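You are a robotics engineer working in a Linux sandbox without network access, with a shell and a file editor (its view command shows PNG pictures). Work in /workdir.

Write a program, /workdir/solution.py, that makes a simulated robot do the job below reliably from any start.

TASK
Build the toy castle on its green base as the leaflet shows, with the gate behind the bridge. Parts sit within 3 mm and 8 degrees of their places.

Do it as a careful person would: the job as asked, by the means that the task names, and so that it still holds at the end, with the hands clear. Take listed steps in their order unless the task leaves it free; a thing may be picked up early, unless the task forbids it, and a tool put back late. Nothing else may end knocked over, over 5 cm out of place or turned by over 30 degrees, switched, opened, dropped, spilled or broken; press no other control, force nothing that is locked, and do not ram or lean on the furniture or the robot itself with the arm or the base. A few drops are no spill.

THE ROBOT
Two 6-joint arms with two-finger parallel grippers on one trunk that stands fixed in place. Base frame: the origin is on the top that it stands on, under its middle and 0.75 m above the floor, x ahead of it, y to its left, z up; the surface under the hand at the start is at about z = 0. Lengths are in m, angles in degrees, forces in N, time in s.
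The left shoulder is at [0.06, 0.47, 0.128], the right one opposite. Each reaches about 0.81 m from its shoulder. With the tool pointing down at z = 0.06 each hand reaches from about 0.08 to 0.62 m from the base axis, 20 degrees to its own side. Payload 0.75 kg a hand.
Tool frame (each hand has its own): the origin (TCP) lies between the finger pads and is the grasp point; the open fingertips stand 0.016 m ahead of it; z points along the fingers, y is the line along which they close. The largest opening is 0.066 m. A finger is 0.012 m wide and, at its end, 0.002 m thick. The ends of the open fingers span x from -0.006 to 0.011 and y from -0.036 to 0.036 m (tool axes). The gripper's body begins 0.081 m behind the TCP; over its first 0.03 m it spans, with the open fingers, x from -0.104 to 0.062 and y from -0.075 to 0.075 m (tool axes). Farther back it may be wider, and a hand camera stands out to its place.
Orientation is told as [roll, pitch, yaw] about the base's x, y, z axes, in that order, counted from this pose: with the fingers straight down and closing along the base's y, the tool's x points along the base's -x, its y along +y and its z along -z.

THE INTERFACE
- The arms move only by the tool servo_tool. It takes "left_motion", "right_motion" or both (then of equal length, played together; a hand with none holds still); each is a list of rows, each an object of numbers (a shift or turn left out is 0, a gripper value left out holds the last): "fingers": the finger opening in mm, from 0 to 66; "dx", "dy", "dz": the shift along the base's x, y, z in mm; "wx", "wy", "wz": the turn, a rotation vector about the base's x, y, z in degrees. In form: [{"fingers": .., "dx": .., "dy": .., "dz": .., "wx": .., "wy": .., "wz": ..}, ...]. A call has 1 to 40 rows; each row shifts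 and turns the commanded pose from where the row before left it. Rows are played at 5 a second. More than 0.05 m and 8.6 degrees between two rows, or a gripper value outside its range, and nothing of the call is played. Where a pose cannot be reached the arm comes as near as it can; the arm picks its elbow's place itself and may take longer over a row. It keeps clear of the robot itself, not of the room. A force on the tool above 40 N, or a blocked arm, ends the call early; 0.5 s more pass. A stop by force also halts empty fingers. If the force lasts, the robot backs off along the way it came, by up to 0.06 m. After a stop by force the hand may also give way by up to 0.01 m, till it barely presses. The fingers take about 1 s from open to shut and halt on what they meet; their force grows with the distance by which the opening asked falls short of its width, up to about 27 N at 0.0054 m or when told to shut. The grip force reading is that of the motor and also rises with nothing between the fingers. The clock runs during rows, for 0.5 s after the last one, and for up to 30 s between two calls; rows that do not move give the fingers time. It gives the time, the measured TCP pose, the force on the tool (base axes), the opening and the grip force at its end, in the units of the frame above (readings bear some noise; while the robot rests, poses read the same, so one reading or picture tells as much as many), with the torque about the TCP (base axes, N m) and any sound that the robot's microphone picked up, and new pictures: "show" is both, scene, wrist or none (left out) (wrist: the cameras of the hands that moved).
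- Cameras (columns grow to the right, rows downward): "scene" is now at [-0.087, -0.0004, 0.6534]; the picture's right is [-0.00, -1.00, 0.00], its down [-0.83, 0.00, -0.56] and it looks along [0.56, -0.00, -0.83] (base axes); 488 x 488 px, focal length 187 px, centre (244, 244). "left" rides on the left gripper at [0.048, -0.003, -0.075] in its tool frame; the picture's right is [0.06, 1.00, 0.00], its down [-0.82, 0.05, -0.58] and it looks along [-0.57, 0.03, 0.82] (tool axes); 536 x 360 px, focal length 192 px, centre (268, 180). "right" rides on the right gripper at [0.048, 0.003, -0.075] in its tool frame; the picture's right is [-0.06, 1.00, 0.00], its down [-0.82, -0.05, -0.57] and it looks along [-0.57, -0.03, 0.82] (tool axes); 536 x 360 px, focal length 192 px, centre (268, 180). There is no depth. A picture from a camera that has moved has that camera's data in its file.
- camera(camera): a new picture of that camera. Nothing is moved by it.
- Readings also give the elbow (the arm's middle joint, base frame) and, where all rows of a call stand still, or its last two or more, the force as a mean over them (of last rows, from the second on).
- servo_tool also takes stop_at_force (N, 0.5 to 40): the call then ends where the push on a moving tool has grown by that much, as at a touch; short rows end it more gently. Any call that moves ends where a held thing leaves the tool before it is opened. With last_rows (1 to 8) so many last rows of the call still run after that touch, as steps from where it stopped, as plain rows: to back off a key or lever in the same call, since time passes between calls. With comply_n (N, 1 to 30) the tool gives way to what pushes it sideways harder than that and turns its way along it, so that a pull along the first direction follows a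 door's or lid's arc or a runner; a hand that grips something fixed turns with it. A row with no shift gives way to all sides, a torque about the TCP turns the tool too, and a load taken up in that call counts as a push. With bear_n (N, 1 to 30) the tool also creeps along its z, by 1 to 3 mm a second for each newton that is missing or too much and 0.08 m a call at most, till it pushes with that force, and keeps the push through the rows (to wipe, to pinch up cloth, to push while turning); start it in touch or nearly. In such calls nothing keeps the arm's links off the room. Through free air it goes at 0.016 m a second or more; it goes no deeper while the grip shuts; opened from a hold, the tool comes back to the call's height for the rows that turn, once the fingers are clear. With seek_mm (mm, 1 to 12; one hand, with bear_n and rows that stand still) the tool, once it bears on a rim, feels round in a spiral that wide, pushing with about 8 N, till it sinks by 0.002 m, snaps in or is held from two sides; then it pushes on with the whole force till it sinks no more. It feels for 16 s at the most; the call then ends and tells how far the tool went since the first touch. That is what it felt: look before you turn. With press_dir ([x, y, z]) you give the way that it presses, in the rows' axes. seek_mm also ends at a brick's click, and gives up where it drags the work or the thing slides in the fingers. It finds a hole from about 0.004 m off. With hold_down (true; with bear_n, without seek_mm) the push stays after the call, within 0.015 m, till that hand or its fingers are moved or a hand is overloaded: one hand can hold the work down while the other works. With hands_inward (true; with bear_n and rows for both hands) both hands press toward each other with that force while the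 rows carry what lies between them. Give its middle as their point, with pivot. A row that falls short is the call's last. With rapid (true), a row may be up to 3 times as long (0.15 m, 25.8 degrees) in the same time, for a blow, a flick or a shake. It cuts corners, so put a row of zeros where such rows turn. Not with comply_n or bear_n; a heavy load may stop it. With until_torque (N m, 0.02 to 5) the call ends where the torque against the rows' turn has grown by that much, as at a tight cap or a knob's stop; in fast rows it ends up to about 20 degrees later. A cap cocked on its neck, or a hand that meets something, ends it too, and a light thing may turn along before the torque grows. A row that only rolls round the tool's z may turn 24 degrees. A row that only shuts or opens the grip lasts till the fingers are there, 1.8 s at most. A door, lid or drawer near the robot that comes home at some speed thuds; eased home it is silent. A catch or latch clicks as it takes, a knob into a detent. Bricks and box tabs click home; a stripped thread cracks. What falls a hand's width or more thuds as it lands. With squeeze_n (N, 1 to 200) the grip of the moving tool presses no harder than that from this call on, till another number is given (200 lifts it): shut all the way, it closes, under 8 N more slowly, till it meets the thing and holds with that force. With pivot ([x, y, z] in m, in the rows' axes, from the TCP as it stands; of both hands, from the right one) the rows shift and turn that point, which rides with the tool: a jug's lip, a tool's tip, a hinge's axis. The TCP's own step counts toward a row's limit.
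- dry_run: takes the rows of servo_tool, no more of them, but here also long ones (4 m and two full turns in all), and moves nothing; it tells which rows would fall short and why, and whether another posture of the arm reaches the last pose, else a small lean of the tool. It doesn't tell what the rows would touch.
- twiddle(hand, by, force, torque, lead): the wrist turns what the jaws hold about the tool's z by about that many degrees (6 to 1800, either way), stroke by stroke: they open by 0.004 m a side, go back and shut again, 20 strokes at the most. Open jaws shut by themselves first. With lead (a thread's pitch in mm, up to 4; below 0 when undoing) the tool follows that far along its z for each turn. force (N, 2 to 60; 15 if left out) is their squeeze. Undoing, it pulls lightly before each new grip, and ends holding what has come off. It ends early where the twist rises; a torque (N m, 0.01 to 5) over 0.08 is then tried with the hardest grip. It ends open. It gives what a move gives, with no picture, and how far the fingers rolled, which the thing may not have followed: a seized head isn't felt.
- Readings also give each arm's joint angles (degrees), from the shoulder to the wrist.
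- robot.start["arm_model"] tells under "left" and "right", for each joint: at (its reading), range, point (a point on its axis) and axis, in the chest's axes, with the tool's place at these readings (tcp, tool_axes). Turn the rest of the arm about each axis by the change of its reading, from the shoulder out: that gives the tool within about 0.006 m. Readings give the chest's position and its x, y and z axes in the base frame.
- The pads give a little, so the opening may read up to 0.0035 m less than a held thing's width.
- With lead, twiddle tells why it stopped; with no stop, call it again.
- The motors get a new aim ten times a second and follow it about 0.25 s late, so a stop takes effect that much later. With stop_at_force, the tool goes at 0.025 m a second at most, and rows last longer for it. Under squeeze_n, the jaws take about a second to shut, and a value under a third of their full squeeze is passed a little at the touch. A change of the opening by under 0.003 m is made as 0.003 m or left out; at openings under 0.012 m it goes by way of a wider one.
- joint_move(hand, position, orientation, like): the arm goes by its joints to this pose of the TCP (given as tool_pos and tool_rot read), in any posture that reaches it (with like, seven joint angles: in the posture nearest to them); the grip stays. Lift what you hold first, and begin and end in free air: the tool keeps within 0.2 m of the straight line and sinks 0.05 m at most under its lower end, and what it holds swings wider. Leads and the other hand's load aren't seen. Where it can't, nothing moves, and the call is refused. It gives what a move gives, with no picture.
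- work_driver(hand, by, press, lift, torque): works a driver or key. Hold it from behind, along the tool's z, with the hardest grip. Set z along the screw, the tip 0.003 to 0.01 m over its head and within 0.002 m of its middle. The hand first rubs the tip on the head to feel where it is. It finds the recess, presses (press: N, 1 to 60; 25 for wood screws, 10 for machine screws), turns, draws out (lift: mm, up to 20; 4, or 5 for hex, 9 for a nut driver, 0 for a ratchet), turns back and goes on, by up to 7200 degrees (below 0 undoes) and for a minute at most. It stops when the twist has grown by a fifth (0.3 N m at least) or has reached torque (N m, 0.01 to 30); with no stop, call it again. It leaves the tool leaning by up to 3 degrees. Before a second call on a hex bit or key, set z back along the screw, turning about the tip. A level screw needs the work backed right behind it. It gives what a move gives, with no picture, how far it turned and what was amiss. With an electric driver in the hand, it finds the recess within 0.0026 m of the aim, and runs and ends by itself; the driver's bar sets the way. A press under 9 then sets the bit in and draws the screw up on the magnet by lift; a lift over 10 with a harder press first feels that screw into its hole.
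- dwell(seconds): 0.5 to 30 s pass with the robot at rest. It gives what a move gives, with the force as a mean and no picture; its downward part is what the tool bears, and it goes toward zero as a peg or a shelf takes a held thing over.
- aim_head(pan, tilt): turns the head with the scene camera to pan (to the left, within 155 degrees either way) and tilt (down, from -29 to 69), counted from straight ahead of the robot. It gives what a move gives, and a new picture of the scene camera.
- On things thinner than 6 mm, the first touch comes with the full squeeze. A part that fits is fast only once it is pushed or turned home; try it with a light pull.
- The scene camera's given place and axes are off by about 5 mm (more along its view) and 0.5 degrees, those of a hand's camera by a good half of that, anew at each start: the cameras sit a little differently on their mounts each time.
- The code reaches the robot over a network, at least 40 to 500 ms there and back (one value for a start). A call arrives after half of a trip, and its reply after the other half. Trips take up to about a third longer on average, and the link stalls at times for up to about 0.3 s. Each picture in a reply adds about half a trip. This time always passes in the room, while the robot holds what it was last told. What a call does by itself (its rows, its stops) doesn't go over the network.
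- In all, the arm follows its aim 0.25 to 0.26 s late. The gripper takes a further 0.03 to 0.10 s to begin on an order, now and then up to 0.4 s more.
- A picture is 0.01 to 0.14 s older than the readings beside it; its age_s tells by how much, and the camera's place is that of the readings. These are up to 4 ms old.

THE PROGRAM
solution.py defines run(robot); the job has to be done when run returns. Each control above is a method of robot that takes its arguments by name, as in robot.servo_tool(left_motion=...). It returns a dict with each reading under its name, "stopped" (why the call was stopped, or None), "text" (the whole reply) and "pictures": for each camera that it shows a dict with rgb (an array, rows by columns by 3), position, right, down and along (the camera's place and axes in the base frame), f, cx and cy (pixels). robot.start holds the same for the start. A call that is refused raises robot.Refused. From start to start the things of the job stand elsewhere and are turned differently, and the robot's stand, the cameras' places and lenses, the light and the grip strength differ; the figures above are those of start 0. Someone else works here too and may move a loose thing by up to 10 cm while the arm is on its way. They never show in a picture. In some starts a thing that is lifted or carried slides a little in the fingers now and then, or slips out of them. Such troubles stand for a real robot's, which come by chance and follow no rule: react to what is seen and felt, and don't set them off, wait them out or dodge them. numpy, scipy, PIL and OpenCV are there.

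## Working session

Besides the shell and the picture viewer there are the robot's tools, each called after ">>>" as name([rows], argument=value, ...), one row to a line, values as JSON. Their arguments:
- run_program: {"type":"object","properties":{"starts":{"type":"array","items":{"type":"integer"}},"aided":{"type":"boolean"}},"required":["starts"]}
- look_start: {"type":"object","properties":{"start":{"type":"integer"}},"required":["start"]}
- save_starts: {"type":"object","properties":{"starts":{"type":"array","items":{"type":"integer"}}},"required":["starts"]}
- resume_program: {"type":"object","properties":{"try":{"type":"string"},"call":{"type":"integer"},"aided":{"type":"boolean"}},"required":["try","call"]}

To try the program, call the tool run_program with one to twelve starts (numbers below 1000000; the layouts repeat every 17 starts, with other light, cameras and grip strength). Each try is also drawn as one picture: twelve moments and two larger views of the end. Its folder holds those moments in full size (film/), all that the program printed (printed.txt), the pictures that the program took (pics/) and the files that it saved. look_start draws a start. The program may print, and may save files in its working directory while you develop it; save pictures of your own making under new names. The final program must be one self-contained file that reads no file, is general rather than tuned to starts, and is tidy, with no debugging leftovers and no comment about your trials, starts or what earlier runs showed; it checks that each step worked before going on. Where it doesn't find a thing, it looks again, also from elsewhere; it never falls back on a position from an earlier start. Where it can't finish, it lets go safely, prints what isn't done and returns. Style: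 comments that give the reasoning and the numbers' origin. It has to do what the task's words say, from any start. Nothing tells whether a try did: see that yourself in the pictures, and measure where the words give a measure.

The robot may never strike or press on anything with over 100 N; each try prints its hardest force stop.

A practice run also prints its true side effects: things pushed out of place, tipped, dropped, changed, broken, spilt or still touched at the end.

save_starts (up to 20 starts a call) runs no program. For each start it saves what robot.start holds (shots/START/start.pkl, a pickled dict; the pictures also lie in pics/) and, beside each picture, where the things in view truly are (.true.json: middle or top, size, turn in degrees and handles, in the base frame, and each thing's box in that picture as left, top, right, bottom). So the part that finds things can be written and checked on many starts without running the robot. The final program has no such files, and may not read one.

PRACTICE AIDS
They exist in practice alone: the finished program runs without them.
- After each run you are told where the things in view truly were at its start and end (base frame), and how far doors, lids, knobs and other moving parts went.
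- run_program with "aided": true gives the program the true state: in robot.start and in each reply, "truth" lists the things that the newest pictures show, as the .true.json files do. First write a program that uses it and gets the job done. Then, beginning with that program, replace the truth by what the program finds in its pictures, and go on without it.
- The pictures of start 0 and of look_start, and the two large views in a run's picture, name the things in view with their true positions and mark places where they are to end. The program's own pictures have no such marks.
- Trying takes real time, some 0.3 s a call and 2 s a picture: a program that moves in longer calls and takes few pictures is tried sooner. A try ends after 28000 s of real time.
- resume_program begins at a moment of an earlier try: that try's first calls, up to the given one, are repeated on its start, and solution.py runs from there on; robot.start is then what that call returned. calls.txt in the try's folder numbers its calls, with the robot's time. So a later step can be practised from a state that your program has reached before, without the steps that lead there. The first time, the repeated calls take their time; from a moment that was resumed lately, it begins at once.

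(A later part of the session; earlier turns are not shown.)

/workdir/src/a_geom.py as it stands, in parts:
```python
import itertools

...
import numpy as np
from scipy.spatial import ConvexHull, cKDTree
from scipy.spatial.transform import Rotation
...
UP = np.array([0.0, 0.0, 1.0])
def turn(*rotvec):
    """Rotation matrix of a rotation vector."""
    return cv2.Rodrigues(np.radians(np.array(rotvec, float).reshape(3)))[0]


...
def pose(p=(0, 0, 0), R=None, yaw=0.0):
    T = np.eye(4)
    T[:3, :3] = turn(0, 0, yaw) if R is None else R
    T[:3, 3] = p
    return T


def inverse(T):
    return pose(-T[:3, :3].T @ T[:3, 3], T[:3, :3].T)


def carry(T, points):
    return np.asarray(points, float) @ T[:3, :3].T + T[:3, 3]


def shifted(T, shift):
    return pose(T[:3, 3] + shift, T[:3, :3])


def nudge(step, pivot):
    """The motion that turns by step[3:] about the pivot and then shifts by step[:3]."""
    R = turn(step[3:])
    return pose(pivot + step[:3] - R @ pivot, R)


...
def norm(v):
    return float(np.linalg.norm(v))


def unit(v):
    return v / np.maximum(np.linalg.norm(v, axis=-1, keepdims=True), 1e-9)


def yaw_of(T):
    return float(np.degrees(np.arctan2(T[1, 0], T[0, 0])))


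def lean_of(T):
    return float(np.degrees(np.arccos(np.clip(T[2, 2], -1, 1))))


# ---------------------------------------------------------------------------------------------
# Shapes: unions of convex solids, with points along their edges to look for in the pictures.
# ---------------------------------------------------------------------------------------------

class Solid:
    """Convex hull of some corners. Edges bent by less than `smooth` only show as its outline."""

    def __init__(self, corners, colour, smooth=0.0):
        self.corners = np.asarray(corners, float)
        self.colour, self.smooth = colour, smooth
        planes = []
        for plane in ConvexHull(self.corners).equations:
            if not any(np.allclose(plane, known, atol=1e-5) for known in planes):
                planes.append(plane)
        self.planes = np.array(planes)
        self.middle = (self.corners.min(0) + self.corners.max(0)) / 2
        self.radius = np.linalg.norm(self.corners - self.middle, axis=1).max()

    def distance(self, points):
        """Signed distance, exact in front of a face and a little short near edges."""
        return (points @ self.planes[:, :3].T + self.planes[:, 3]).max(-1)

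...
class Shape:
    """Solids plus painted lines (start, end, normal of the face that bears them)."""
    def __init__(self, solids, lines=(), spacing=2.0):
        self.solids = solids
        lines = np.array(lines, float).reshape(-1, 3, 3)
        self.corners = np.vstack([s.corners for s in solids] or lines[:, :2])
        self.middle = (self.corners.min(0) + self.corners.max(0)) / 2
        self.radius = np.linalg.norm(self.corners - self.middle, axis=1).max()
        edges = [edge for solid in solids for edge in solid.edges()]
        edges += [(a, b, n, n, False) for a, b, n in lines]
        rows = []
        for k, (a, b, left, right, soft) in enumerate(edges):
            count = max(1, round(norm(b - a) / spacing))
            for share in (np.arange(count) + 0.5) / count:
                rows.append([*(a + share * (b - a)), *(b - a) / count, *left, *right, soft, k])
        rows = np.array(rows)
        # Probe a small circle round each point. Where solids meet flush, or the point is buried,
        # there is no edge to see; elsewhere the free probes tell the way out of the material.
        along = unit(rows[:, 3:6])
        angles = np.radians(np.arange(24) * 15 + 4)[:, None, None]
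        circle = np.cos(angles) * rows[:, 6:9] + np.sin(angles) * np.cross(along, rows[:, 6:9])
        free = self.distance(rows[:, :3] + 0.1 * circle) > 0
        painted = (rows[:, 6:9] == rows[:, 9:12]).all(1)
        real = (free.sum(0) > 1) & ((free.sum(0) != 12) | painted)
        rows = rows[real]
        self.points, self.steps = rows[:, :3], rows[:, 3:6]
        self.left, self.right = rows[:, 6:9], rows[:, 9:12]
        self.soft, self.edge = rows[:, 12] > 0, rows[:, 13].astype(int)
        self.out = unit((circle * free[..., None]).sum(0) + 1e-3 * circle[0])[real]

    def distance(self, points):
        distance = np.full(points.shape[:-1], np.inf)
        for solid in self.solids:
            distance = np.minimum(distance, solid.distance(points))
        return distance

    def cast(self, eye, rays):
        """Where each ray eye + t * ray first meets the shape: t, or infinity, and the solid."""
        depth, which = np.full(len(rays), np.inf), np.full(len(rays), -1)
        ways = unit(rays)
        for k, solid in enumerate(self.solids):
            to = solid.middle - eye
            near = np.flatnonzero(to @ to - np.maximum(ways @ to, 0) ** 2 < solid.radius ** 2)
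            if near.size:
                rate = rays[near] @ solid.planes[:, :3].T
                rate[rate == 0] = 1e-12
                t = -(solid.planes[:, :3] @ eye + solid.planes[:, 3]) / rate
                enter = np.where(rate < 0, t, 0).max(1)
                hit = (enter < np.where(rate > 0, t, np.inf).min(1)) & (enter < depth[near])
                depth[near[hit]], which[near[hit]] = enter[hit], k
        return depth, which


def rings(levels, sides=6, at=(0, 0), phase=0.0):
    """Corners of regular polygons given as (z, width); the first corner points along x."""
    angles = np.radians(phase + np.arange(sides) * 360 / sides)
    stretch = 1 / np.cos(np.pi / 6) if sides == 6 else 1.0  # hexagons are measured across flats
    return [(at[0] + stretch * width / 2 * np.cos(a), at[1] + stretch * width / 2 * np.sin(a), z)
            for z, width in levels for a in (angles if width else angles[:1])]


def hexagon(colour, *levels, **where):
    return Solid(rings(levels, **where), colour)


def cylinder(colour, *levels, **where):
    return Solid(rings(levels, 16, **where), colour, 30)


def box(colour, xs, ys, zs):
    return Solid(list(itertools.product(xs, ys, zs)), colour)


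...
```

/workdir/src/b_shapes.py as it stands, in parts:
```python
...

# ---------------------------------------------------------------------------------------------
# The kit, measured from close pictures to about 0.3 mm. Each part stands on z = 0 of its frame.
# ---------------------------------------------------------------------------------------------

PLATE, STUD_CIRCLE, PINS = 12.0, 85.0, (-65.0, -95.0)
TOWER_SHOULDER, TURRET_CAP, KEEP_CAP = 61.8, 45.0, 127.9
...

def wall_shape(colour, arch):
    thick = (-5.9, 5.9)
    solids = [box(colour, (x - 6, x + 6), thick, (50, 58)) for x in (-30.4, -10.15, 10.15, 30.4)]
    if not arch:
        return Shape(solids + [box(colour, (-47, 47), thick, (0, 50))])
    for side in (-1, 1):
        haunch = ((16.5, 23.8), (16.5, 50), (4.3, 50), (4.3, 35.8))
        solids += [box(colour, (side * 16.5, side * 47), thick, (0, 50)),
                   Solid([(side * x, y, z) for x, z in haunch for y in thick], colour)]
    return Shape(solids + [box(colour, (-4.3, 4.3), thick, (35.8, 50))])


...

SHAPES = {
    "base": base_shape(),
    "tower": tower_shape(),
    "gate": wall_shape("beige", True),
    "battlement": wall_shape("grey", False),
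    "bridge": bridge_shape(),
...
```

```bash
cd /workdir; python - <<'E'
s=open('src/a_geom.py').read()
s=s.replace('''def inverse(T):''','''def as_pose(six):
    return pose(six[:3], turn(six[3:]))


def inverse(T):''')
s=s.replace('''def lean_of(T):
    return float(np.degrees(np.arccos(np.clip(T[2, 2], -1, 1))))
''','''def lean_of(T):
    return float(np.degrees(np.arccos(np.clip(T[2, 2], -1, 1))))


def grid(*axes):
    return np.array(list(itertools.product(*axes)), float)


def span(half, step):
    return np.arange(-(half // step), half // step + 1) * step
''')
s=s.replace('''    def __init__(self, corners, colour, smooth=0.0):
        self.corners = np.asarray(corners, float)
        self.colour, self.smooth = colour, smooth
''','''    def __init__(self, corners, smooth=0.0):
        self.corners, self.smooth = np.asarray(corners, float), smooth
''')
s=s.replace('''        self.out = unit((circle * free[..., None]).sum(0) + 1e-3 * circle[0])[real]
''','''        self.out = unit((circle * free[..., None]).sum(0) + 1e-3 * circle[0])[real]
        # A thinner set of points for clearances, and some inside for the colour and the balance.
        skin = np.vstack([self.corners, self.points])
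        self.skin = skin[np.unique(skin // 4, axis=0, return_index=True)[1]]
        cloud = np.random.default_rng(0).uniform(self.corners.min(0), self.corners.max(0), (4000, 3))
        self.inside = cloud[self.distance(cloud) < 0]
''')
s=s.replace('''def hexagon(colour, *levels, **where):
    return Solid(rings(levels, **where), colour)


def cylinder(colour, *levels, **where):
    return Solid(rings(levels, 16, **where), colour, 30)


def box(colour, xs, ys, zs):
    return Solid(list(itertools.product(xs, ys, zs)), colour)
''','''def hexagon(*levels, at=(0, 0)):
    return Solid(rings(levels, 6, at))


def cylinder(*levels, at=(0, 0)):
    return Solid(rings(levels, 16, at), 30)


def box(xs, ys, zs):
    return Solid(grid(xs, ys, zs))
''')
s=s.replace("def rings(levels, sides=6, at=(0, 0), phase=0.0):","def rings(levels, sides, at=(0, 0)):").replace("np.radians(phase + np.arange(sides) * 360 / sides)","np.arange(sides) * 2 * np.pi / sides")
s=s.replace('''            for z, width in levels for a in (angles if width else angles[:1])]''','''            for z, width in levels for a in angles]''')
s=s.replace("np.vstack([s.corners for s in solids] or lines[:, :2])","np.vstack([s.corners for s in solids] or list(lines[:, :2]))")
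import os; os.makedirs('old',exist_ok=True); os.system('cp -r src old/')
open('src/a_geom.py','w').write(s)
import re
s=open('src/b_shapes.py').read()
s=re.sub(r'(hexagon|cylinder|box)\((?:"\w+"|colour), ',r'\1(',s)
s=re.sub(r', (?:"(?:green|grey|red|black)"|colour)(\)|, 35\))',r'\1',s)
s=s.replace('def wall_shape(colour, arch)','def wall_shape(arch)').replace('wall_shape("beige", True)','wall_shape(arch=True)').replace('wall_shape("grey", False)','wall_shape(arch=False)')
s=s.replace('''SHAPES = {
''','''def leaflet_shape():
    """A board that leans back by 30 degrees, with the rules between its panels."""
    R = turn(0, 30, 0)
    rules = [((-208, z), (208, z)) for z in (7, 97, 184, 270)] + [((y, 97), (y, 270)) for y in (-103, 0, 103)]
    return Shape([Solid(grid((0, 1), (-211, 211), (0, 302)) @ R.T)],
                 [(R @ [0, *a], R @ [0, *b], -R[:, 0]) for a, b in rules], 5.0)


SHAPES = {
    "leaflet": leaflet_shape(),
''')
s=s.replace('''

# ---------------------------------------------------------------------------------------------
# The fingers in the tool's axes, shut; each moves along y by half the opening.
''','''
# The smallest turn about its own axis that leaves each thing as it was.
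REPEAT = {"leaflet": 360, "base": 360, "tower": 360, "gate": 180, "battlement": 180, "bridge": 180,
          "keep": 60, "turret": 60, "flag": 360, "roof": 60}

# Colours against the bare table, as logarithms of brightness, red / green and green / blue: the
# middle and the spread. Seen like that, they hardly change with the light or the camera.
TINTS = {"leaflet": ((-0.3, 0, 0), (1, 0.3, 0.3)),
         "base": ((-0.7, -0.6, 0.55), (0.5, 0.25, 0.25)),
         "tower": ((-0.9, -0.06, -0.04), (0.5, 0.06, 0.06)),
         "gate": ((-0.55, 0.12, 0.3), (0.45, 0.08, 0.12)),
         "battlement": ((-0.8, -0.05, -0.04), (0.45, 0.06, 0.06)),
         "bridge": ((-1.3, 0.3, 0.26), (0.6, 0.13, 0.15)),
         "keep": ((-0.3, 0, 0.04), (0.45, 0.05, 0.05)),
         "turret": ((-0.3, 0.02, 0.17), (0.5, 0.06, 0.06)),
         "flag": ((-1.0, 0.85, 0.08), (0.6, 0.4, 0.2)),
         "roof": ((-1.45, 0.31, 0.06), (0.5, 0.12, 0.09))}


# ---------------------------------------------------------------------------------------------
# The robot. The fingers are given shut, in the tool's axes; each moves by half the opening.
''')
s+='''TIP = np.array([3.0, 0.0, 15.0])  # the pads lean inward, so they bear at their very ends

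# The gripper's body as the robot's description gives it, its camera and the wrist behind it.
GRIPPER = Shape([box((-104, 62), (-75, 75), (-81, -111)), box((-110, 66), (-78, 78), (-111, -160)),
                 box((36, 62), (-22, 22), (-72, -81)), box((-45, 45), (-45, 45), (-160, -235))], spacing=6.0)
FOREARM = Shape([box((-38, 38), (-38, 38), (0, -300))], spacing=10.0)
PEDESTAL = Shape([cylinder((0, 235), (22, 235)), cylinder((22, 150), (170, 150))], spacing=10.0)
CAMERA_POST = Shape([cylinder((0, 108), (25, 108)), cylinder((25, 70), (560, 70))], spacing=10.0)
'''
open('src/b_shapes.py','w').write(s)
E
cat > src/c_vision.py <<'E'
from b_shapes import *  #DEV


# ---------------------------------------------------------------------------------------------
# Vision: poses are found by laying the shapes' edges on the edges in the pictures.
# ---------------------------------------------------------------------------------------------

class Body:
    """Something with a pose: a part, a hand or a camera. It moves along with its parent."""

    def __init__(self, T, shape=None, parent=None):
        self.T, self.shape, self.parent = T, shape, parent

    def line(self):
        return [self] + (self.parent.line() if self.parent else [])

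    def middle(self):
        return carry(self.T, self.shape.middle) if self.shape else self.T[:3, 3]

    def blocks(self, eye, rays):
        """Which of the lines from the eye to eye + ray meet this body."""
        to = self.middle() - eye
        if not len(rays) or to @ to - max((unit(rays) @ to).max(), 0) ** 2 > self.shape.radius ** 2:
            return np.zeros(len(rays), bool)
        return self.shape.blocks(carry(inverse(self.T), eye), rays @ self.T[:3, :3])

    def gap(self, other):
        """Clearance to another body, as far as it is under 30 mm."""
        if norm(self.middle() - other.middle()) > self.shape.radius + other.shape.radius + 30:
            return 30.0
        gap = 30.0
        for a, b in ((self, other), (other, self)):
            points = carry(inverse(b.T) @ a.T, a.shape.skin)
            points = points[np.linalg.norm(points - b.shape.middle, axis=1) < b.shape.radius + gap]
            gap = b.shape.distance(points).min(initial=gap)
        return gap

    def lowest(self):
        return carry(self.T, self.shape.corners)[:, 2].min()


class Thing(Body):
    def __init__(self, kind, T):
        super().__init__(T, SHAPES[kind])
        self.kind = kind


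class View(Body):
    """A picture and the pose of the camera that took it."""

    def __init__(self, picture, T, parent=None):
        super().__init__(T, None, parent)
        self.rgb = picture["rgb"].astype(np.float32)
        self.f = picture["f"]
        self.centre = np.array([picture["cx"], picture["cy"]]) - 0.5  # pixel middles are whole
        self.hidden = np.zeros(self.rgb.shape[:2], bool)
        self.smooth = cv2.GaussianBlur(self.rgb, (0, 0), 0.6)
        self.slopes = [cv2.Scharr(self.smooth, -1, *order) / 32 for order in ((1, 0), (0, 1))]
        # Slope of an edge that is just clearly there: the grain plus 2 % of the brightness.
        self.faint = 2.0 + 0.02 * cv2.blur(self.rgb.mean(2), (5, 5))
        self.maps = {}

    def pixels(self, local):
        """Pixels of points given in the camera's axes."""
        return self.centre + self.f * local[..., :2] / np.maximum(local[..., 2:], 1.0)

    def index(self, pixels):
        """Row and column of each pixel, and whether it is in the picture and not hidden."""
        height, width = self.hidden.shape
        column = np.clip(pixels[..., 0] + 0.5, 0, width - 1).astype(int)
        row = np.clip(pixels[..., 1] + 0.5, 0, height - 1).astype(int)
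        inside = (column > 2) & (column < width - 3) & (row > 2) & (row < height - 3)
        return row, column, inside & ~self.hidden[row, column]

    def locate(self, points):
        return self.index(self.pixels(carry(inverse(self.T), points)))

    def cover(self, bodies, margin):
        """The pixels that these bodies cover, and `margin` more round them."""
        cover = np.zeros(self.hidden.shape, np.uint8)
        for body in bodies:
            for solid in body.shape.solids:
                local = carry(inverse(self.T) @ body.T, solid.corners)
                front, back = local[local[:, 2] >= 5], local[local[:, 2] < 5]
                cut = [a + (b - a) * (a[2] - 5) / (a[2] - b[2]) for a in front for b in back]
                if len(front):
                    outline = self.pixels(np.vstack([front, *cut])).round().astype(np.int32)
                    cv2.fillConvexPoly(cover, cv2.convexHull(outline), 1)
        return cv2.dilate(cover, np.ones((2 * margin + 1,) * 2, np.uint8)) > 0

    def edge_points(self, body, blockers, spacing=3.0):
        """The points on the body's edges that this camera sees, about `spacing` pixels apart: their
        numbers in the shape, their pixels, the edges' normals and the length that each stands for."""
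        shape = body.shape
        to_camera = inverse(self.T) @ body.T
        sight = shape.points - inverse(to_camera)[:3, 3]
        left, right = (np.einsum("ij,ij->i", sight, side) < 0 for side in (shape.left, shape.right))
        local = carry(to_camera, shape.points)
        pixels = self.pixels(local)
        ids = np.flatnonzero(np.where(shape.soft, left ^ right, left | right) & self.index(pixels)[2] & (local[:, 2] > 15))
        along = self.pixels(local[ids] + shape.steps[ids] @ to_camera[:3, :3].T) - pixels[ids]
        length = np.linalg.norm(along, axis=1)
        thin = np.diff(np.cumsum(length) // spacing, prepend=-1) > 0
        ids, along, length = ids[thin], along[thin], np.maximum(length[thin], spacing)
        rays = carry(body.T, shape.points[ids] + 0.15 * shape.out[ids]) - self.T[:3, 3]
        seen = np.ones(len(ids), bool)
        for blocker in blockers if len(ids) else ():
            seen[seen] = ~blocker.blocks(self.T[:3, 3], rays[seen])
        return ids[seen], pixels[ids[seen]], unit(along[seen, ::-1] * [-1, 1]), length[seen]

    def edges_near(self, pixels, normals, reach):
        """For each point the four clearest edges along its normal: distances and clearness (0..1)."""
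        step = max(0.5, reach / 10)
        ts = np.arange(-reach - step, reach + 1.5 * step, step)
        line = pixels[:, None] + ts[:, None] * normals[:, None]
        across = along = 0
        for aside in (-1.5, 0, 1.5):
            at = (line + aside * (normals[:, ::-1] * [-1, 1])[:, None]).astype(np.float32)
            gx, gy = (cv2.remap(s, at, None, cv2.INTER_CUBIC) / 3 for s in self.slopes)
            across = across + gx * normals[:, :1, None] + gy * normals[:, 1:, None]
            along = along + gy * normals[:, :1, None] - gx * normals[:, 1:, None]
        across, along = np.linalg.norm(across, axis=2), np.linalg.norm(along, axis=2)
        before, here, after = across[:, :-2], across[:, 1:-1], across[:, 2:]
        row, column, usable = self.index(line[:, 1:-1])
        peak = (here > before) & (here >= after) & (here > 2 * along[:, 1:-1]) & usable
        place = ts[1:-1] + step * (after - before) / np.maximum(4 * here - 2 * before - 2 * after, 1e-6)
        # A sharpened picture has a halo beside each edge: a peak next to a far higher one is not real.
        crest = cv2.dilate(across, np.ones((1, 2 * round(2.5 / step) + 1), np.uint8))[:, 1:-1]
        clear = here ** 2 / (here ** 2 + self.faint[row, column] ** 2)
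        clear *= peak * np.minimum(1, 2 * here / (crest + 1e-6)) ** 2
        best = np.argsort(-clear, axis=1)[:, :4]
        return np.take_along_axis(place * peak, best, 1), np.take_along_axis(clear, best, 1)

    def edge_map(self, spread):
        """For eight directions, how near each pixel is to a clear edge of that direction (0..1)."""
        if spread not in self.maps:
            gx, gy = self.slopes
            xx, yy, xy = (cv2.blur((a * b).sum(2), (3, 3)) for a, b in ((gx, gx), (gy, gy), (gx, gy)))
            power = np.hypot(xx - yy, 2 * xy)
            angle = np.arctan2(2 * xy, xx - yy)
            clear = power / (power + 4 * self.faint ** 2) * ~self.hidden
            layers = [clear * np.maximum(np.cos(angle - k * np.pi / 4), 0) ** 2 for k in range(8)]
            layers = [cv2.dilate(layer.astype(np.float32), np.ones((spread, spread), np.uint8)) for layer in layers]
            self.maps[spread] = np.array([cv2.GaussianBlur(layer, (0, 0), 0.3 * spread) for layer in layers], np.float16)
        return self.maps[spread]

    def edge_values(self, local, normals, spread):
        """How well each edge point (camera axes) lies on an edge, and where it is in the picture."""
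        layer = np.rint(np.arctan2(normals[:, 1], normals[:, 0]) * 8 / np.pi).astype(int) % 8
        row, column, usable = self.index(self.pixels(local))
        return self.edge_map(spread)[layer, row, column].astype(np.float32), row, column, usable

    def tint_map(self, kind):
        """How well each pixel's colour suits this kind of thing (0..1)."""
        if "tints" not in self.maps:
            log = np.log(self.smooth + 4)
            tints = np.dstack([log.mean(2), log[..., 0] - log[..., 1], log[..., 1] - log[..., 2]])
            # The table is the brighter half of what is nearly colourless in the working area.
            row, column, usable = self.locate(grid(np.arange(40, 500, 10), span(540, 10), [0]))
            table = tints[row[usable], column[usable]]
            table = table[np.abs(table[:, 1:] - [0.04, 0.1]).max(1) < 0.18]
            if len(table) < 20:
                table = tints.reshape(-1, 3)
            self.maps["tints"] = tints - np.median(table[table[:, 0] >= np.median(table[:, 0])], 0) + [0.05, 0, 0]
        if kind not in self.maps:
            middle, spread = TINTS[kind]
            self.maps[kind] = (1 / (1 + ((((self.maps["tints"] - middle) / spread) ** 2).sum(2) / 2.5) ** 2)).astype(np.float16)
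        return self.maps[kind]


class Match:
    """The bodies' edge points in one view, each with the picture's edges near it."""

    def __init__(self, view, bodies, blockers, reach):
        self.view, self.bodies = view, bodies
        found = [view.edge_points(body, blockers) for body in bodies]
        self.owner = np.concatenate([np.full(len(f[0]), k) for k, f in enumerate(found)])
        self.ids, self.pixels, self.normals, self.length = map(np.concatenate, zip(*found))
        self.places, self.clear = np.zeros((2, 0, 4))
        self.trust = np.ones(len(self.ids))
        if not len(self.ids):
            return
        self.places, self.clear = view.edges_near(self.pixels, self.normals, reach)
        # Edges that run side by side (the two rims of a chamfer) melt into one in the picture.
        # Trust those less, and leave an edge in the picture to the model's edge nearest to it.
        a, b = cKDTree(self.pixels).query_pairs(5.0, output_type="ndarray").T
        a, b = np.r_[a, b], np.r_[b, a]
        gap = ((self.pixels[b] - self.pixels[a]) * self.normals[a]).sum(1)
        beside = (np.abs((self.normals[a] * self.normals[b]).sum(1)) > 0.9) & (np.abs(gap) > 0.4)
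        room = np.full((2, len(self.ids)), 9.0)
        np.minimum.at(room, ((gap[beside] > 0).astype(int), a[beside]), np.abs(gap[beside]))
        self.trust = np.clip(room.min(0) / 4, 0.3, 1) ** 2
        if reach <= 2.5:
            self.clear *= (self.places > -room[0, :, None] / 2 - 0.2) & (self.places < room[1, :, None] / 2 + 0.2)

    def misses(self, tolerance):
        """At the present poses: the points, how far each is from its best edge, the belief in that
        pairing, and how the miss grows as the point moves."""
        points = np.vstack([carry(body.T, body.shape.points[self.ids[self.owner == k]])
                            for k, body in enumerate(self.bodies)])
        local = carry(inverse(self.view.T), points)
        moved = ((self.view.pixels(local) - self.pixels) * self.normals).sum(1)
        miss = moved[:, None] - self.places
        belief = self.clear / (1 + (miss / tolerance) ** 2) ** 2
        best = belief.argmax(1)[:, None]
        miss, belief = (np.take_along_axis(x, best, 1)[:, 0] for x in (miss, belief))
        slope = np.c_[self.normals, -(self.normals * local[:, :2]).sum(1) / local[:, 2]]
        return points, miss, belief, slope * self.view.f / local[:, 2:] @ self.view.T[:3, :3].T


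class Fit:
    """Moves what is in `free` until the bodies' edges lie on those of the pictures.

    `free` maps a body, a hand or a view to the doubt in its pose against its parent: a covariance
    or six deviations (three shifts, three turns, base axes). `others` only hide things or ride
    along. Each stage looks for edges within a narrower reach (pixels)."""

    def __init__(self, views, bodies, free, others=(), reaches=(6, 3.5, 2, 2)):
        blockers = list(dict.fromkeys([*bodies, *others]))
        self.movers = list(free)
        self.riders = {link for body in [*views, *blockers] for link in body.line()}
        self.prior = block_diag(*(np.linalg.inv(doubt) if np.ndim(doubt) == 2 else np.diag(np.power(doubt, -2.0))
                                  for doubt in free.values()))
        self.gone = np.zeros(len(self.prior))
        for reach in reaches:
            self.matches = [Match(view, bodies, blockers, reach) for view in views]
            for _ in range(4):
                self.improve(max(0.7, reach * 0.4))
        self.tally = {body: np.zeros(2) for body in bodies}
        for match in self.matches:
            weight = match.length * match.trust
            good = weight * np.minimum(1, 1.5 * match.misses(1.2)[2])
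            for k, body in enumerate(bodies):
                self.tally[body] += good[match.owner == k].sum(), weight[match.owner == k].sum()

    def rows(self, match, points, slope):
        """How each miss grows with each mover's six numbers."""
        J = np.zeros((len(points), len(self.prior)))
        for k, mover in enumerate(self.movers):
            carried = np.array([mover in body.line() for body in match.bodies], float)
            sign = carried[match.owner] - (mover in match.view.line())
            lever = np.radians(np.cross(points - mover.middle(), slope))
            J[:, 6 * k:6 * k + 6] = sign[:, None] * np.c_[slope, lever]
        return J

    def improve(self, tolerance):
        self.information, pull = self.prior, self.prior @ self.gone
        for match in self.matches:
            points, miss, belief, slope = match.misses(tolerance)
            # Errors are alike along an edge: 20 pixels of it count as one reading, good to 0.25.
            weight = belief * match.trust * match.length / 20 / 0.25 ** 2
            J = self.rows(match, points, slope)
            self.information = self.information + J.T @ (J * weight[:, None])
            pull = pull + J.T @ (weight * miss)
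        step = -np.linalg.solve(self.information, pull)
        self.gone += step
        motions = {m: nudge(s, m.middle()) for m, s in zip(self.movers, step.reshape(-1, 6))}
        for rider in self.riders:
            for link in rider.line():
                if link in motions:
                    rider.T = motions[link] @ rider.T

    def doubt(self, mover):
        k = 6 * self.movers.index(mover)
        return np.linalg.inv(self.information)[k:k + 6, k:k + 6]

    def seen(self, body):
        """Length of the body's edges that should be in sight, in pixels."""
        return self.tally.get(body, (0, 0))[1]

    def quality(self, body):
        """Share of them that was found: 0.6 to 0.9 for a true pose, under 0.45 for a false one."""
        return self.tally.get(body, (0, 0))[0] / max(self.seen(body), 1.0)

    def evidence(self, body):
        return (self.quality(body) - 0.45) * self.seen(body)


def peaks(options, scores, apart, count):
    """Numbers of the best options, no two of them nearer than `apart`."""
    chosen, scores = [], np.array(scores, float)
    while len(chosen) < count and scores.max(initial=-np.inf) > -np.inf:
        chosen.append(scores.argmax())
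        scores[np.linalg.norm(options - options[chosen[-1]], axis=1) < apart] = -np.inf
    return chosen


def likely_steps(view, bodies, blockers, steps, pivot, spread=5, count=3):
    """Of many motions of the bodies (six numbers each, base axes, about the pivot), the few that
    lay their edges best on the picture's."""
    found = [(body, *view.edge_points(body, blockers, 5.0)) for body in bodies]
    points = np.vstack([carry(body.T, body.shape.points[ids]) for body, ids, *_ in found])
    if len(points) < 10:
        return []
    some = np.unique(np.linspace(0, len(points) - 1, 160).astype(int))
    points, normals = points[some], np.vstack([f[3] for f in found])[some]
    turns = view.T[:3, :3].T @ Rotation.from_rotvec(steps[:, 3:], degrees=True).as_matrix()
    shifts = carry(inverse(view.T), pivot + steps[:, :3])
    local = (points - pivot).astype(np.float32) @ turns.transpose(0, 2, 1).astype(np.float32) + shifts[:, None].astype(np.float32)
    values, _, _, usable = view.edge_values(local, normals, spread)
    where = view.pixels(local[:, ::20]).reshape(len(steps), -1)
    apart = 1.2 * spread * np.sqrt(where.shape[1] / 2)
    return [nudge(steps[k], pivot) for k in peaks(where, np.where(usable, values, 0.25).mean(1), apart, count)]
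E
python - <<'E'
s=open('/workdir/src/a_geom.py').read()
a=s.index('    def cast(self'); b=s.index('def rings')
s=s[:a]+'''    def blocks(self, eye, rays):
        """Which of the lines from the eye to eye + ray meet the shape."""
        blocked = np.zeros(len(rays), bool)
        ways = unit(rays)
        for solid in self.solids:
            to = solid.middle - eye
            near = np.flatnonzero(to @ to - np.maximum(ways @ to, 0) ** 2 < solid.radius ** 2)
            if near.size:
                rate = rays[near] @ solid.planes[:, :3].T
                rate[rate == 0] = 1e-12
                t = -(solid.planes[:, :3] @ eye + solid.planes[:, 3]) / rate
                blocked[near] |= np.where(rate < 0, t, 0).max(1) < np.where(rate > 0, t, 1).min(1, initial=1)
        return blocked


'''+s[b:]
s=s.replace("from scipy.spatial import","from scipy.linalg import block_diag\nfrom scipy.spatial import")
open('/workdir/src/a_geom.py','w').write(s)
E
cat > src/d_search.py <<'E'
from c_vision import *  #DEV


# ---------------------------------------------------------------------------------------------
# Finding things whose place is not known.
# ---------------------------------------------------------------------------------------------

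CELL = 55.0  # within this width a thing shows nearly the same edges
SPOTS = grid(span(CELL / 2, 5), span(CELL / 2, 5), [0]).astype(np.float32)
STANDING = (3, 3, 0.05, 0.05, 0.05, 4)  # doubts in the pose of a thing that stands on a level top
LYING = (3, 3, 2, 4, 4, 4)


def twins(kind):
    return [pose(yaw=yaw) for yaw in range(0, 360, REPEAT[kind])]


def upright(kind):
    """Poses to try for a standing thing. Which of its six corners is which is settled afterwards."""
    if kind == "leaflet":
        return [pose(yaw=yaw) for yaw in span(18, 3)]
    whole, step = {"base": (60, 4), "tower": (60, 10), "flag": (360, 20)}.get(kind, (REPEAT[kind], 10))
    return [pose(yaw=yaw) for yaw in range(0, whole, step)]


@functools.cache
def rests(kind):
    """The other ways in which it can lie: on each side of its hull that has its middle over it."""
    shape = SHAPES[kind]
    hull, middle = Solid(shape.corners), shape.inside.mean(0)
    downs, found = [-UP], []
    for plane in sorted(hull.planes, key=lambda p: -(p[:3] @ middle + p[3])):
        down, height = plane[:3], -(plane[:3] @ middle + plane[3])
        new = all(down @ twin[:3, :3] @ known < 0.97 for known in downs for twin in twins(kind))
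        if new and hull.distance(middle + height * down) < 0.01:
            downs.append(down)
            R = Rotation.align_vectors([-UP], [down])[0].as_matrix()
            found.append(pose(height * UP - R @ middle, R))
    return found


def toppled(kind):
    return [pose(yaw=yaw) @ rest for rest in rests(kind) for yaw in range(0, 360, 12)]


def cells(xs, ys, z=0.0):
    return grid(np.arange(xs[0], xs[1] + 1, CELL), np.arange(ys[0], ys[1] + 1, CELL), [z])


def score_cell(kind, cell, postures, views, taken):
    """The best spot in this cell for each posture, by colour and by edges: (score, pose)."""
    shape = SHAPES[kind]
    column = cell + SPOTS[::2, None] + np.outer([4, 20, 45], UP)
    shares = {view: view.locate(column)[2].mean() for view in views}
    views = sorted((v for v in views if shares[v] > 0.3), key=lambda v: norm(v.T[:3, 3] - cell) / v.f / shares[v])[:3]

    def tint(points):
        total = count = 0
        for view in views:
            row, col, usable = view.locate(points)
            usable &= ~taken[view][row, col]
            total, count = total + (view.tint_map(kind)[row, col] * usable).sum(-1), count + usable.sum(-1)
        return total / (count + 0.2 * points.shape[-2])

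    if not views or tint(column[:, :, None]).max() < 0.3:
        return []
    found = []
    for posture in postures:
        body = Body(shifted(posture, cell), shape)
        tints = tint(carry(body.T, shape.inside[:24]) + SPOTS[:, None])
        good = np.flatnonzero(tints > 0.35)
        total, count = np.zeros(len(good)), 25.0
        for view in views if len(good) else ():
            ids, _, normals, _ = view.edge_points(body, (), 4.0)
            points = carry(inverse(view.T) @ body.T, shape.points[ids]).astype(np.float32)
            spread = 3 if view.f / norm(view.T[:3, 3] - cell) < 0.55 else 5 if norm(view.T[:3, 3] - cell) > 190 else 9
            values, row, col, usable = view.edge_values(points + (SPOTS[good] @ view.T[:3, :3])[:, None], normals, spread)
            usable &= ~taken[view][row, col]
            total, count = total + (values * usable).sum(1), count + usable.sum(1)
        if len(good):
            scores = total / count * np.sqrt(tints[good])
            found.append((scores.max(), shifted(body.T, SPOTS[good[scores.argmax()]])))
    return found


def refine(thing, views, others, doubt):
    """Fit a thing from a rough pose. A tower or the base has the same outline six ways round."""
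    fit = Fit(views, [thing], {thing: doubt}, others, (6, 4, 2.5, 2))
    if thing.kind in ("tower", "base") and fit.quality(thing) > 0.35:
        start, tries = thing.T, []
        for yaw in range(0, 360, 60):
            thing.T = start @ pose(yaw=yaw)
            tries.append((Fit(views, [thing], {thing: doubt}, others, (3, 2)), thing.T))
        fit, thing.T = max(tries, key=lambda t: t[0].evidence(thing))
    return fit


def tint_of(thing, views, others):
    """How well the colours suit a thing at its pose."""
    points, values = carry(thing.T, thing.shape.inside[:150]), []
    for view in views:
        row, column, usable = view.locate(points)
        for other in others:
            if other.middle()[2] > PLATE + 4:  # all but the base, which things may lie on
                usable &= ~other.blocks(view.T[:3, 3], points - view.T[:3, 3])
        values += list(view.tint_map(thing.kind)[row[usable], column[usable]])
    return float(np.mean(values, dtype=float)) if values else 0.0


def search(kind, count, views, where, postures, others, doubt=STANDING):
    """Up to `count` things of this kind in the cells `where`, apart from the known `others`."""
    taken = {view: view.cover([b for b in others if b.shape is not SHAPES["base"]], 1) for view in views}
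    guesses = [guess for cell in where for guess in score_cell(kind, cell, postures, views, taken)]
    marks = np.array([[*carry(T, SHAPES[kind].middle), *(25 * T[:3, 2])] for _, T in guesses])
    tried = []
    for k in peaks(marks, [score for score, _ in guesses], 14, 2 * count + 4):
        thing = Thing(kind, guesses[k][1])
        fit = refine(thing, views, others, doubt)
        tint = tint_of(thing, views, others)
        trace("   cand", kind, round(guesses[k][0], 2), thing.T[:3, 3].round(), round(yaw_of(thing.T)), f"q {fit.quality(thing):.2f} seen {fit.seen(thing):.0f} tint {tint:.2f}", level=2)  #DEV
        if fit.quality(thing) > 0.52 and fit.seen(thing) > 60 and tint > 0.45:
            tried.append((fit.evidence(thing) * tint, thing))
    found = []
    for _, thing in sorted(tried, key=lambda t: -t[0]):
        if len(found) < count and all(thing.gap(other) > -3 for other in [*others, *found]):
            found.append(thing)
    return found
E
sed -i 's/^import itertools/import functools\nimport itertools/' src/a_geom.py
cat >> src/a_geom.py <<'E'
import os, time, pickle  #DEV
np.set_printoptions(precision=2, suppress=True, linewidth=170)  #DEV
def trace(*words, level=1):  #DEV
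    if os.environ.get("TRACE") is None: print(*words, file=open("trace.txt", "a"))  #DEV
    elif level <= int(os.environ["TRACE"]): print(*words)  #DEV
E
cd src; python -c "
import time;t=time.time()
from d_search import *
print(time.time()-t,{k:(len(s.points),len(s.skin),len(s.inside)) for k,s in SHAPES.items()})
for k in SHAPES:
  if k not in('base','leaflet'): print(k,[(np.round(-T[2,:3],2).tolist(),round(carry(T,SHAPES[k].inside.mean(0))[2])) for T in rests(k)])"
```

```text
1.0911219120025635 {'leaflet': (1017, 837, 25), 'base': (2968, 1386, 1588), 'tower': (1000, 472, 2813), 'gate': (576, 244, 2940), 'battlement': (472, 212, 3728), 'bridge': (420, 200, 1669), 'keep': (982, 406, 2018), 'turret': (966, 438, 1783), 'flag': (1530, 168, 276), 'roof': (444, 242, 1084)}
tower [([0.0, 1.0, -0.0], 26), ([-0.0, -1.0, -0.0], 26), ([-0.87, 0.5, 0.0], 26), ([-0.87, -0.5, 0.0], 27), ([0.87, 0.5, 0.0], 32), ([0.87, -0.5, 0.0], 32), ([1.0, -0.0, -0.0], 33), ([0.0, -0.0, 1.0], 37), ([0.67, 0.38, 0.64], 39), ([0.67, -0.38, 0.64], 39)]
gate [([-0.0, -1.0, -0.0], 6), ([0.0, -0.0, 1.0], 28), ([1.0, -0.0, -0.0], 46)]
battlement [([-0.0, -1.0, -0.0], 6), ([0.0, -0.0, 1.0], 31), ([1.0, -0.0, -0.0], 46)]
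bridge [([0.0, -0.0, 1.0], 12), ([-0.0, -1.0, -0.0], 22), ([1.0, -0.0, -0.0], 28)]
keep [([0.87, 0.5, -0.03], 19), ([0.0, -0.0, 1.0], 76)]
turret [([0.0, 1.0, -0.05], 27), ([0.0, 0.73, 0.68], 35), ([0.0, -0.0, 1.0], 46)]
flag [([0.11, 0.98, 0.14], 10), ([-0.19, 0.97, 0.13], 10), ([0.11, -0.98, 0.14], 10), ([-0.55, 0.82, 0.13], 10), ([-0.19, -0.97, 0.13], 10), ([-0.82, 0.55, 0.13], 10), ([-0.55, -0.82, 0.13], 10), ([-0.97, 0.19, 0.13], 10), ([-0.82, -0.55, 0.13], 10), ([-0.97, -0.19, 0.13], 10), ([0.94, 0.19, -0.3], 15), ([0.94, -0.19, -0.3], 15), ([0.39, -0.0, 0.92], 51), ([0.0, -0.0, 1.0], 55)]
roof [([0.0, 0.95, 0.32], 25), ([0.0, -0.0, 1.0], 73)]
```

```bash
cd /workdir; ls -la . src dev runs; wc -l src/*.py dev/*.py
```

```text
.:
total 68
drwxr-xr-x 10 agent agent 4096 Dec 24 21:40 .
drwxr-xr-x 22 root  root  4096 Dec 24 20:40 ..
drwxr-xr-x  2 agent agent 4096 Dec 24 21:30 dev
-rw-r--r--  1 agent agent 1647 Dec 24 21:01 ld.py
-rw-r--r--  1 agent agent  760 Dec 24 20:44 mont.py
drwxr-xr-x  3 agent agent 4096 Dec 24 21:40 old
drwxr-xr-x  2 agent agent 4096 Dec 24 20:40 pics
drwxr-xr-x  8 agent agent 4096 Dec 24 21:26 runs
drwxr-xr-x 19 agent agent 4096 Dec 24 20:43 shots
-rw-r--r--  1 agent agent  805 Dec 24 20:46 show.py
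-rw-r--r--  1 agent agent 4202 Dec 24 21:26 solution.py
drwxr-xr-x  2 agent agent 4096 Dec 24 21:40 src
drwxr-xr-x  3 agent agent 4096 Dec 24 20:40 start0
-rw-r--r--  1 agent agent  584 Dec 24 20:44 tab.py
drwxr-xr-x  2 agent agent 4096 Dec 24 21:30 tmp

dev:
total 84
drwxr-xr-x  2 agent agent 4096 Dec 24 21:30 .
drwxr-xr-x 10 agent agent 4096 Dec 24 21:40 ..
-rw-r--r--  1 agent agent 5159 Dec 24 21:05 cal.py
-rw-r--r--  1 agent agent 2195 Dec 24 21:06 cal_finger.py
-rw-r--r--  1 agent agent 1790 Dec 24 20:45 e1.py
-rw-r--r--  1 agent agent 3625 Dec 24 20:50 e2.py
-rw-r--r--  1 agent agent 2800 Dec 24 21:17 e3.py
-rw-r--r--  1 agent agent 1202 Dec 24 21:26 e4.py
-rw-r--r--  1 agent agent 8648 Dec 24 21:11 pm.py
-rw-r--r--  1 agent agent  946 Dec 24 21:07 t1.py
-rw-r--r--  1 agent agent 2181 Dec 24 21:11 t2.py
-rw-r--r--  1 agent agent 1107 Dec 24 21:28 t3.py
-rw-r--r--  1 agent agent 1809 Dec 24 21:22 t4.py
-rw-r--r--  1 agent agent  918 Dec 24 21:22 t5.py
-rw-r--r--  1 agent agent 2120 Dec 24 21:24 t6.py
-rw-r--r--  1 agent agent 2121 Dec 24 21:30 t7.py
-rw-r--r--  1 agent agent 1673 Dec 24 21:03 tri.py
-rw-r--r--  1 agent agent 3000 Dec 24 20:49 xlib.py

runs:
total 32
drwxr-xr-x  8 agent agent 4096 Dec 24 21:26 .
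drwxr-xr-x 10 agent agent 4096 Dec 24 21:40 ..
drwxr-xr-x  3 agent agent 4096 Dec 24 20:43 002_start1
drwxr-xr-x  4 agent agent 4096 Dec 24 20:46 003_start1
drwxr-xr-x  4 agent agent 4096 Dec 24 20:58 004_start1
drwxr-xr-x  4 agent agent 4096 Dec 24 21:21 005_start5
drwxr-xr-x  4 agent agent 4096 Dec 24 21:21 005_start8
drwxr-xr-x  4 agent agent 4096 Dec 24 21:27 006_start3

src:
total 52
drwxr-xr-x  2 agent agent  4096 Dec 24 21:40 .
drwxr-xr-x 10 agent agent  4096 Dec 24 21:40 ..
-rw-r--r--  1 agent agent  7723 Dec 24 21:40 a_geom.py
-rw-r--r--  1 agent agent  7483 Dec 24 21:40 b_shapes.py
-rw-r--r--  1 agent agent 16681 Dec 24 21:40 c_vision.py
-rw-r--r--  1 agent agent  6211 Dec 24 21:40 d_search.py
  202 src/a_geom.py
  147 src/b_shapes.py
  303 src/c_vision.py
  127 src/d_search.py
   88 dev/cal.py
   40 dev/cal_finger.py
   30 dev/e1.py
   57 dev/e2.py
   50 dev/e3.py
   23 dev/e4.py
  138 dev/pm.py
   16 dev/t1.py
   31 dev/t2.py
   16 dev/t3.py
   32 dev/t4.py
   21 dev/t5.py
   36 dev/t6.py
   41 dev/t7.py
   24 dev/tri.py
   56 dev/xlib.py
 1478 total
```

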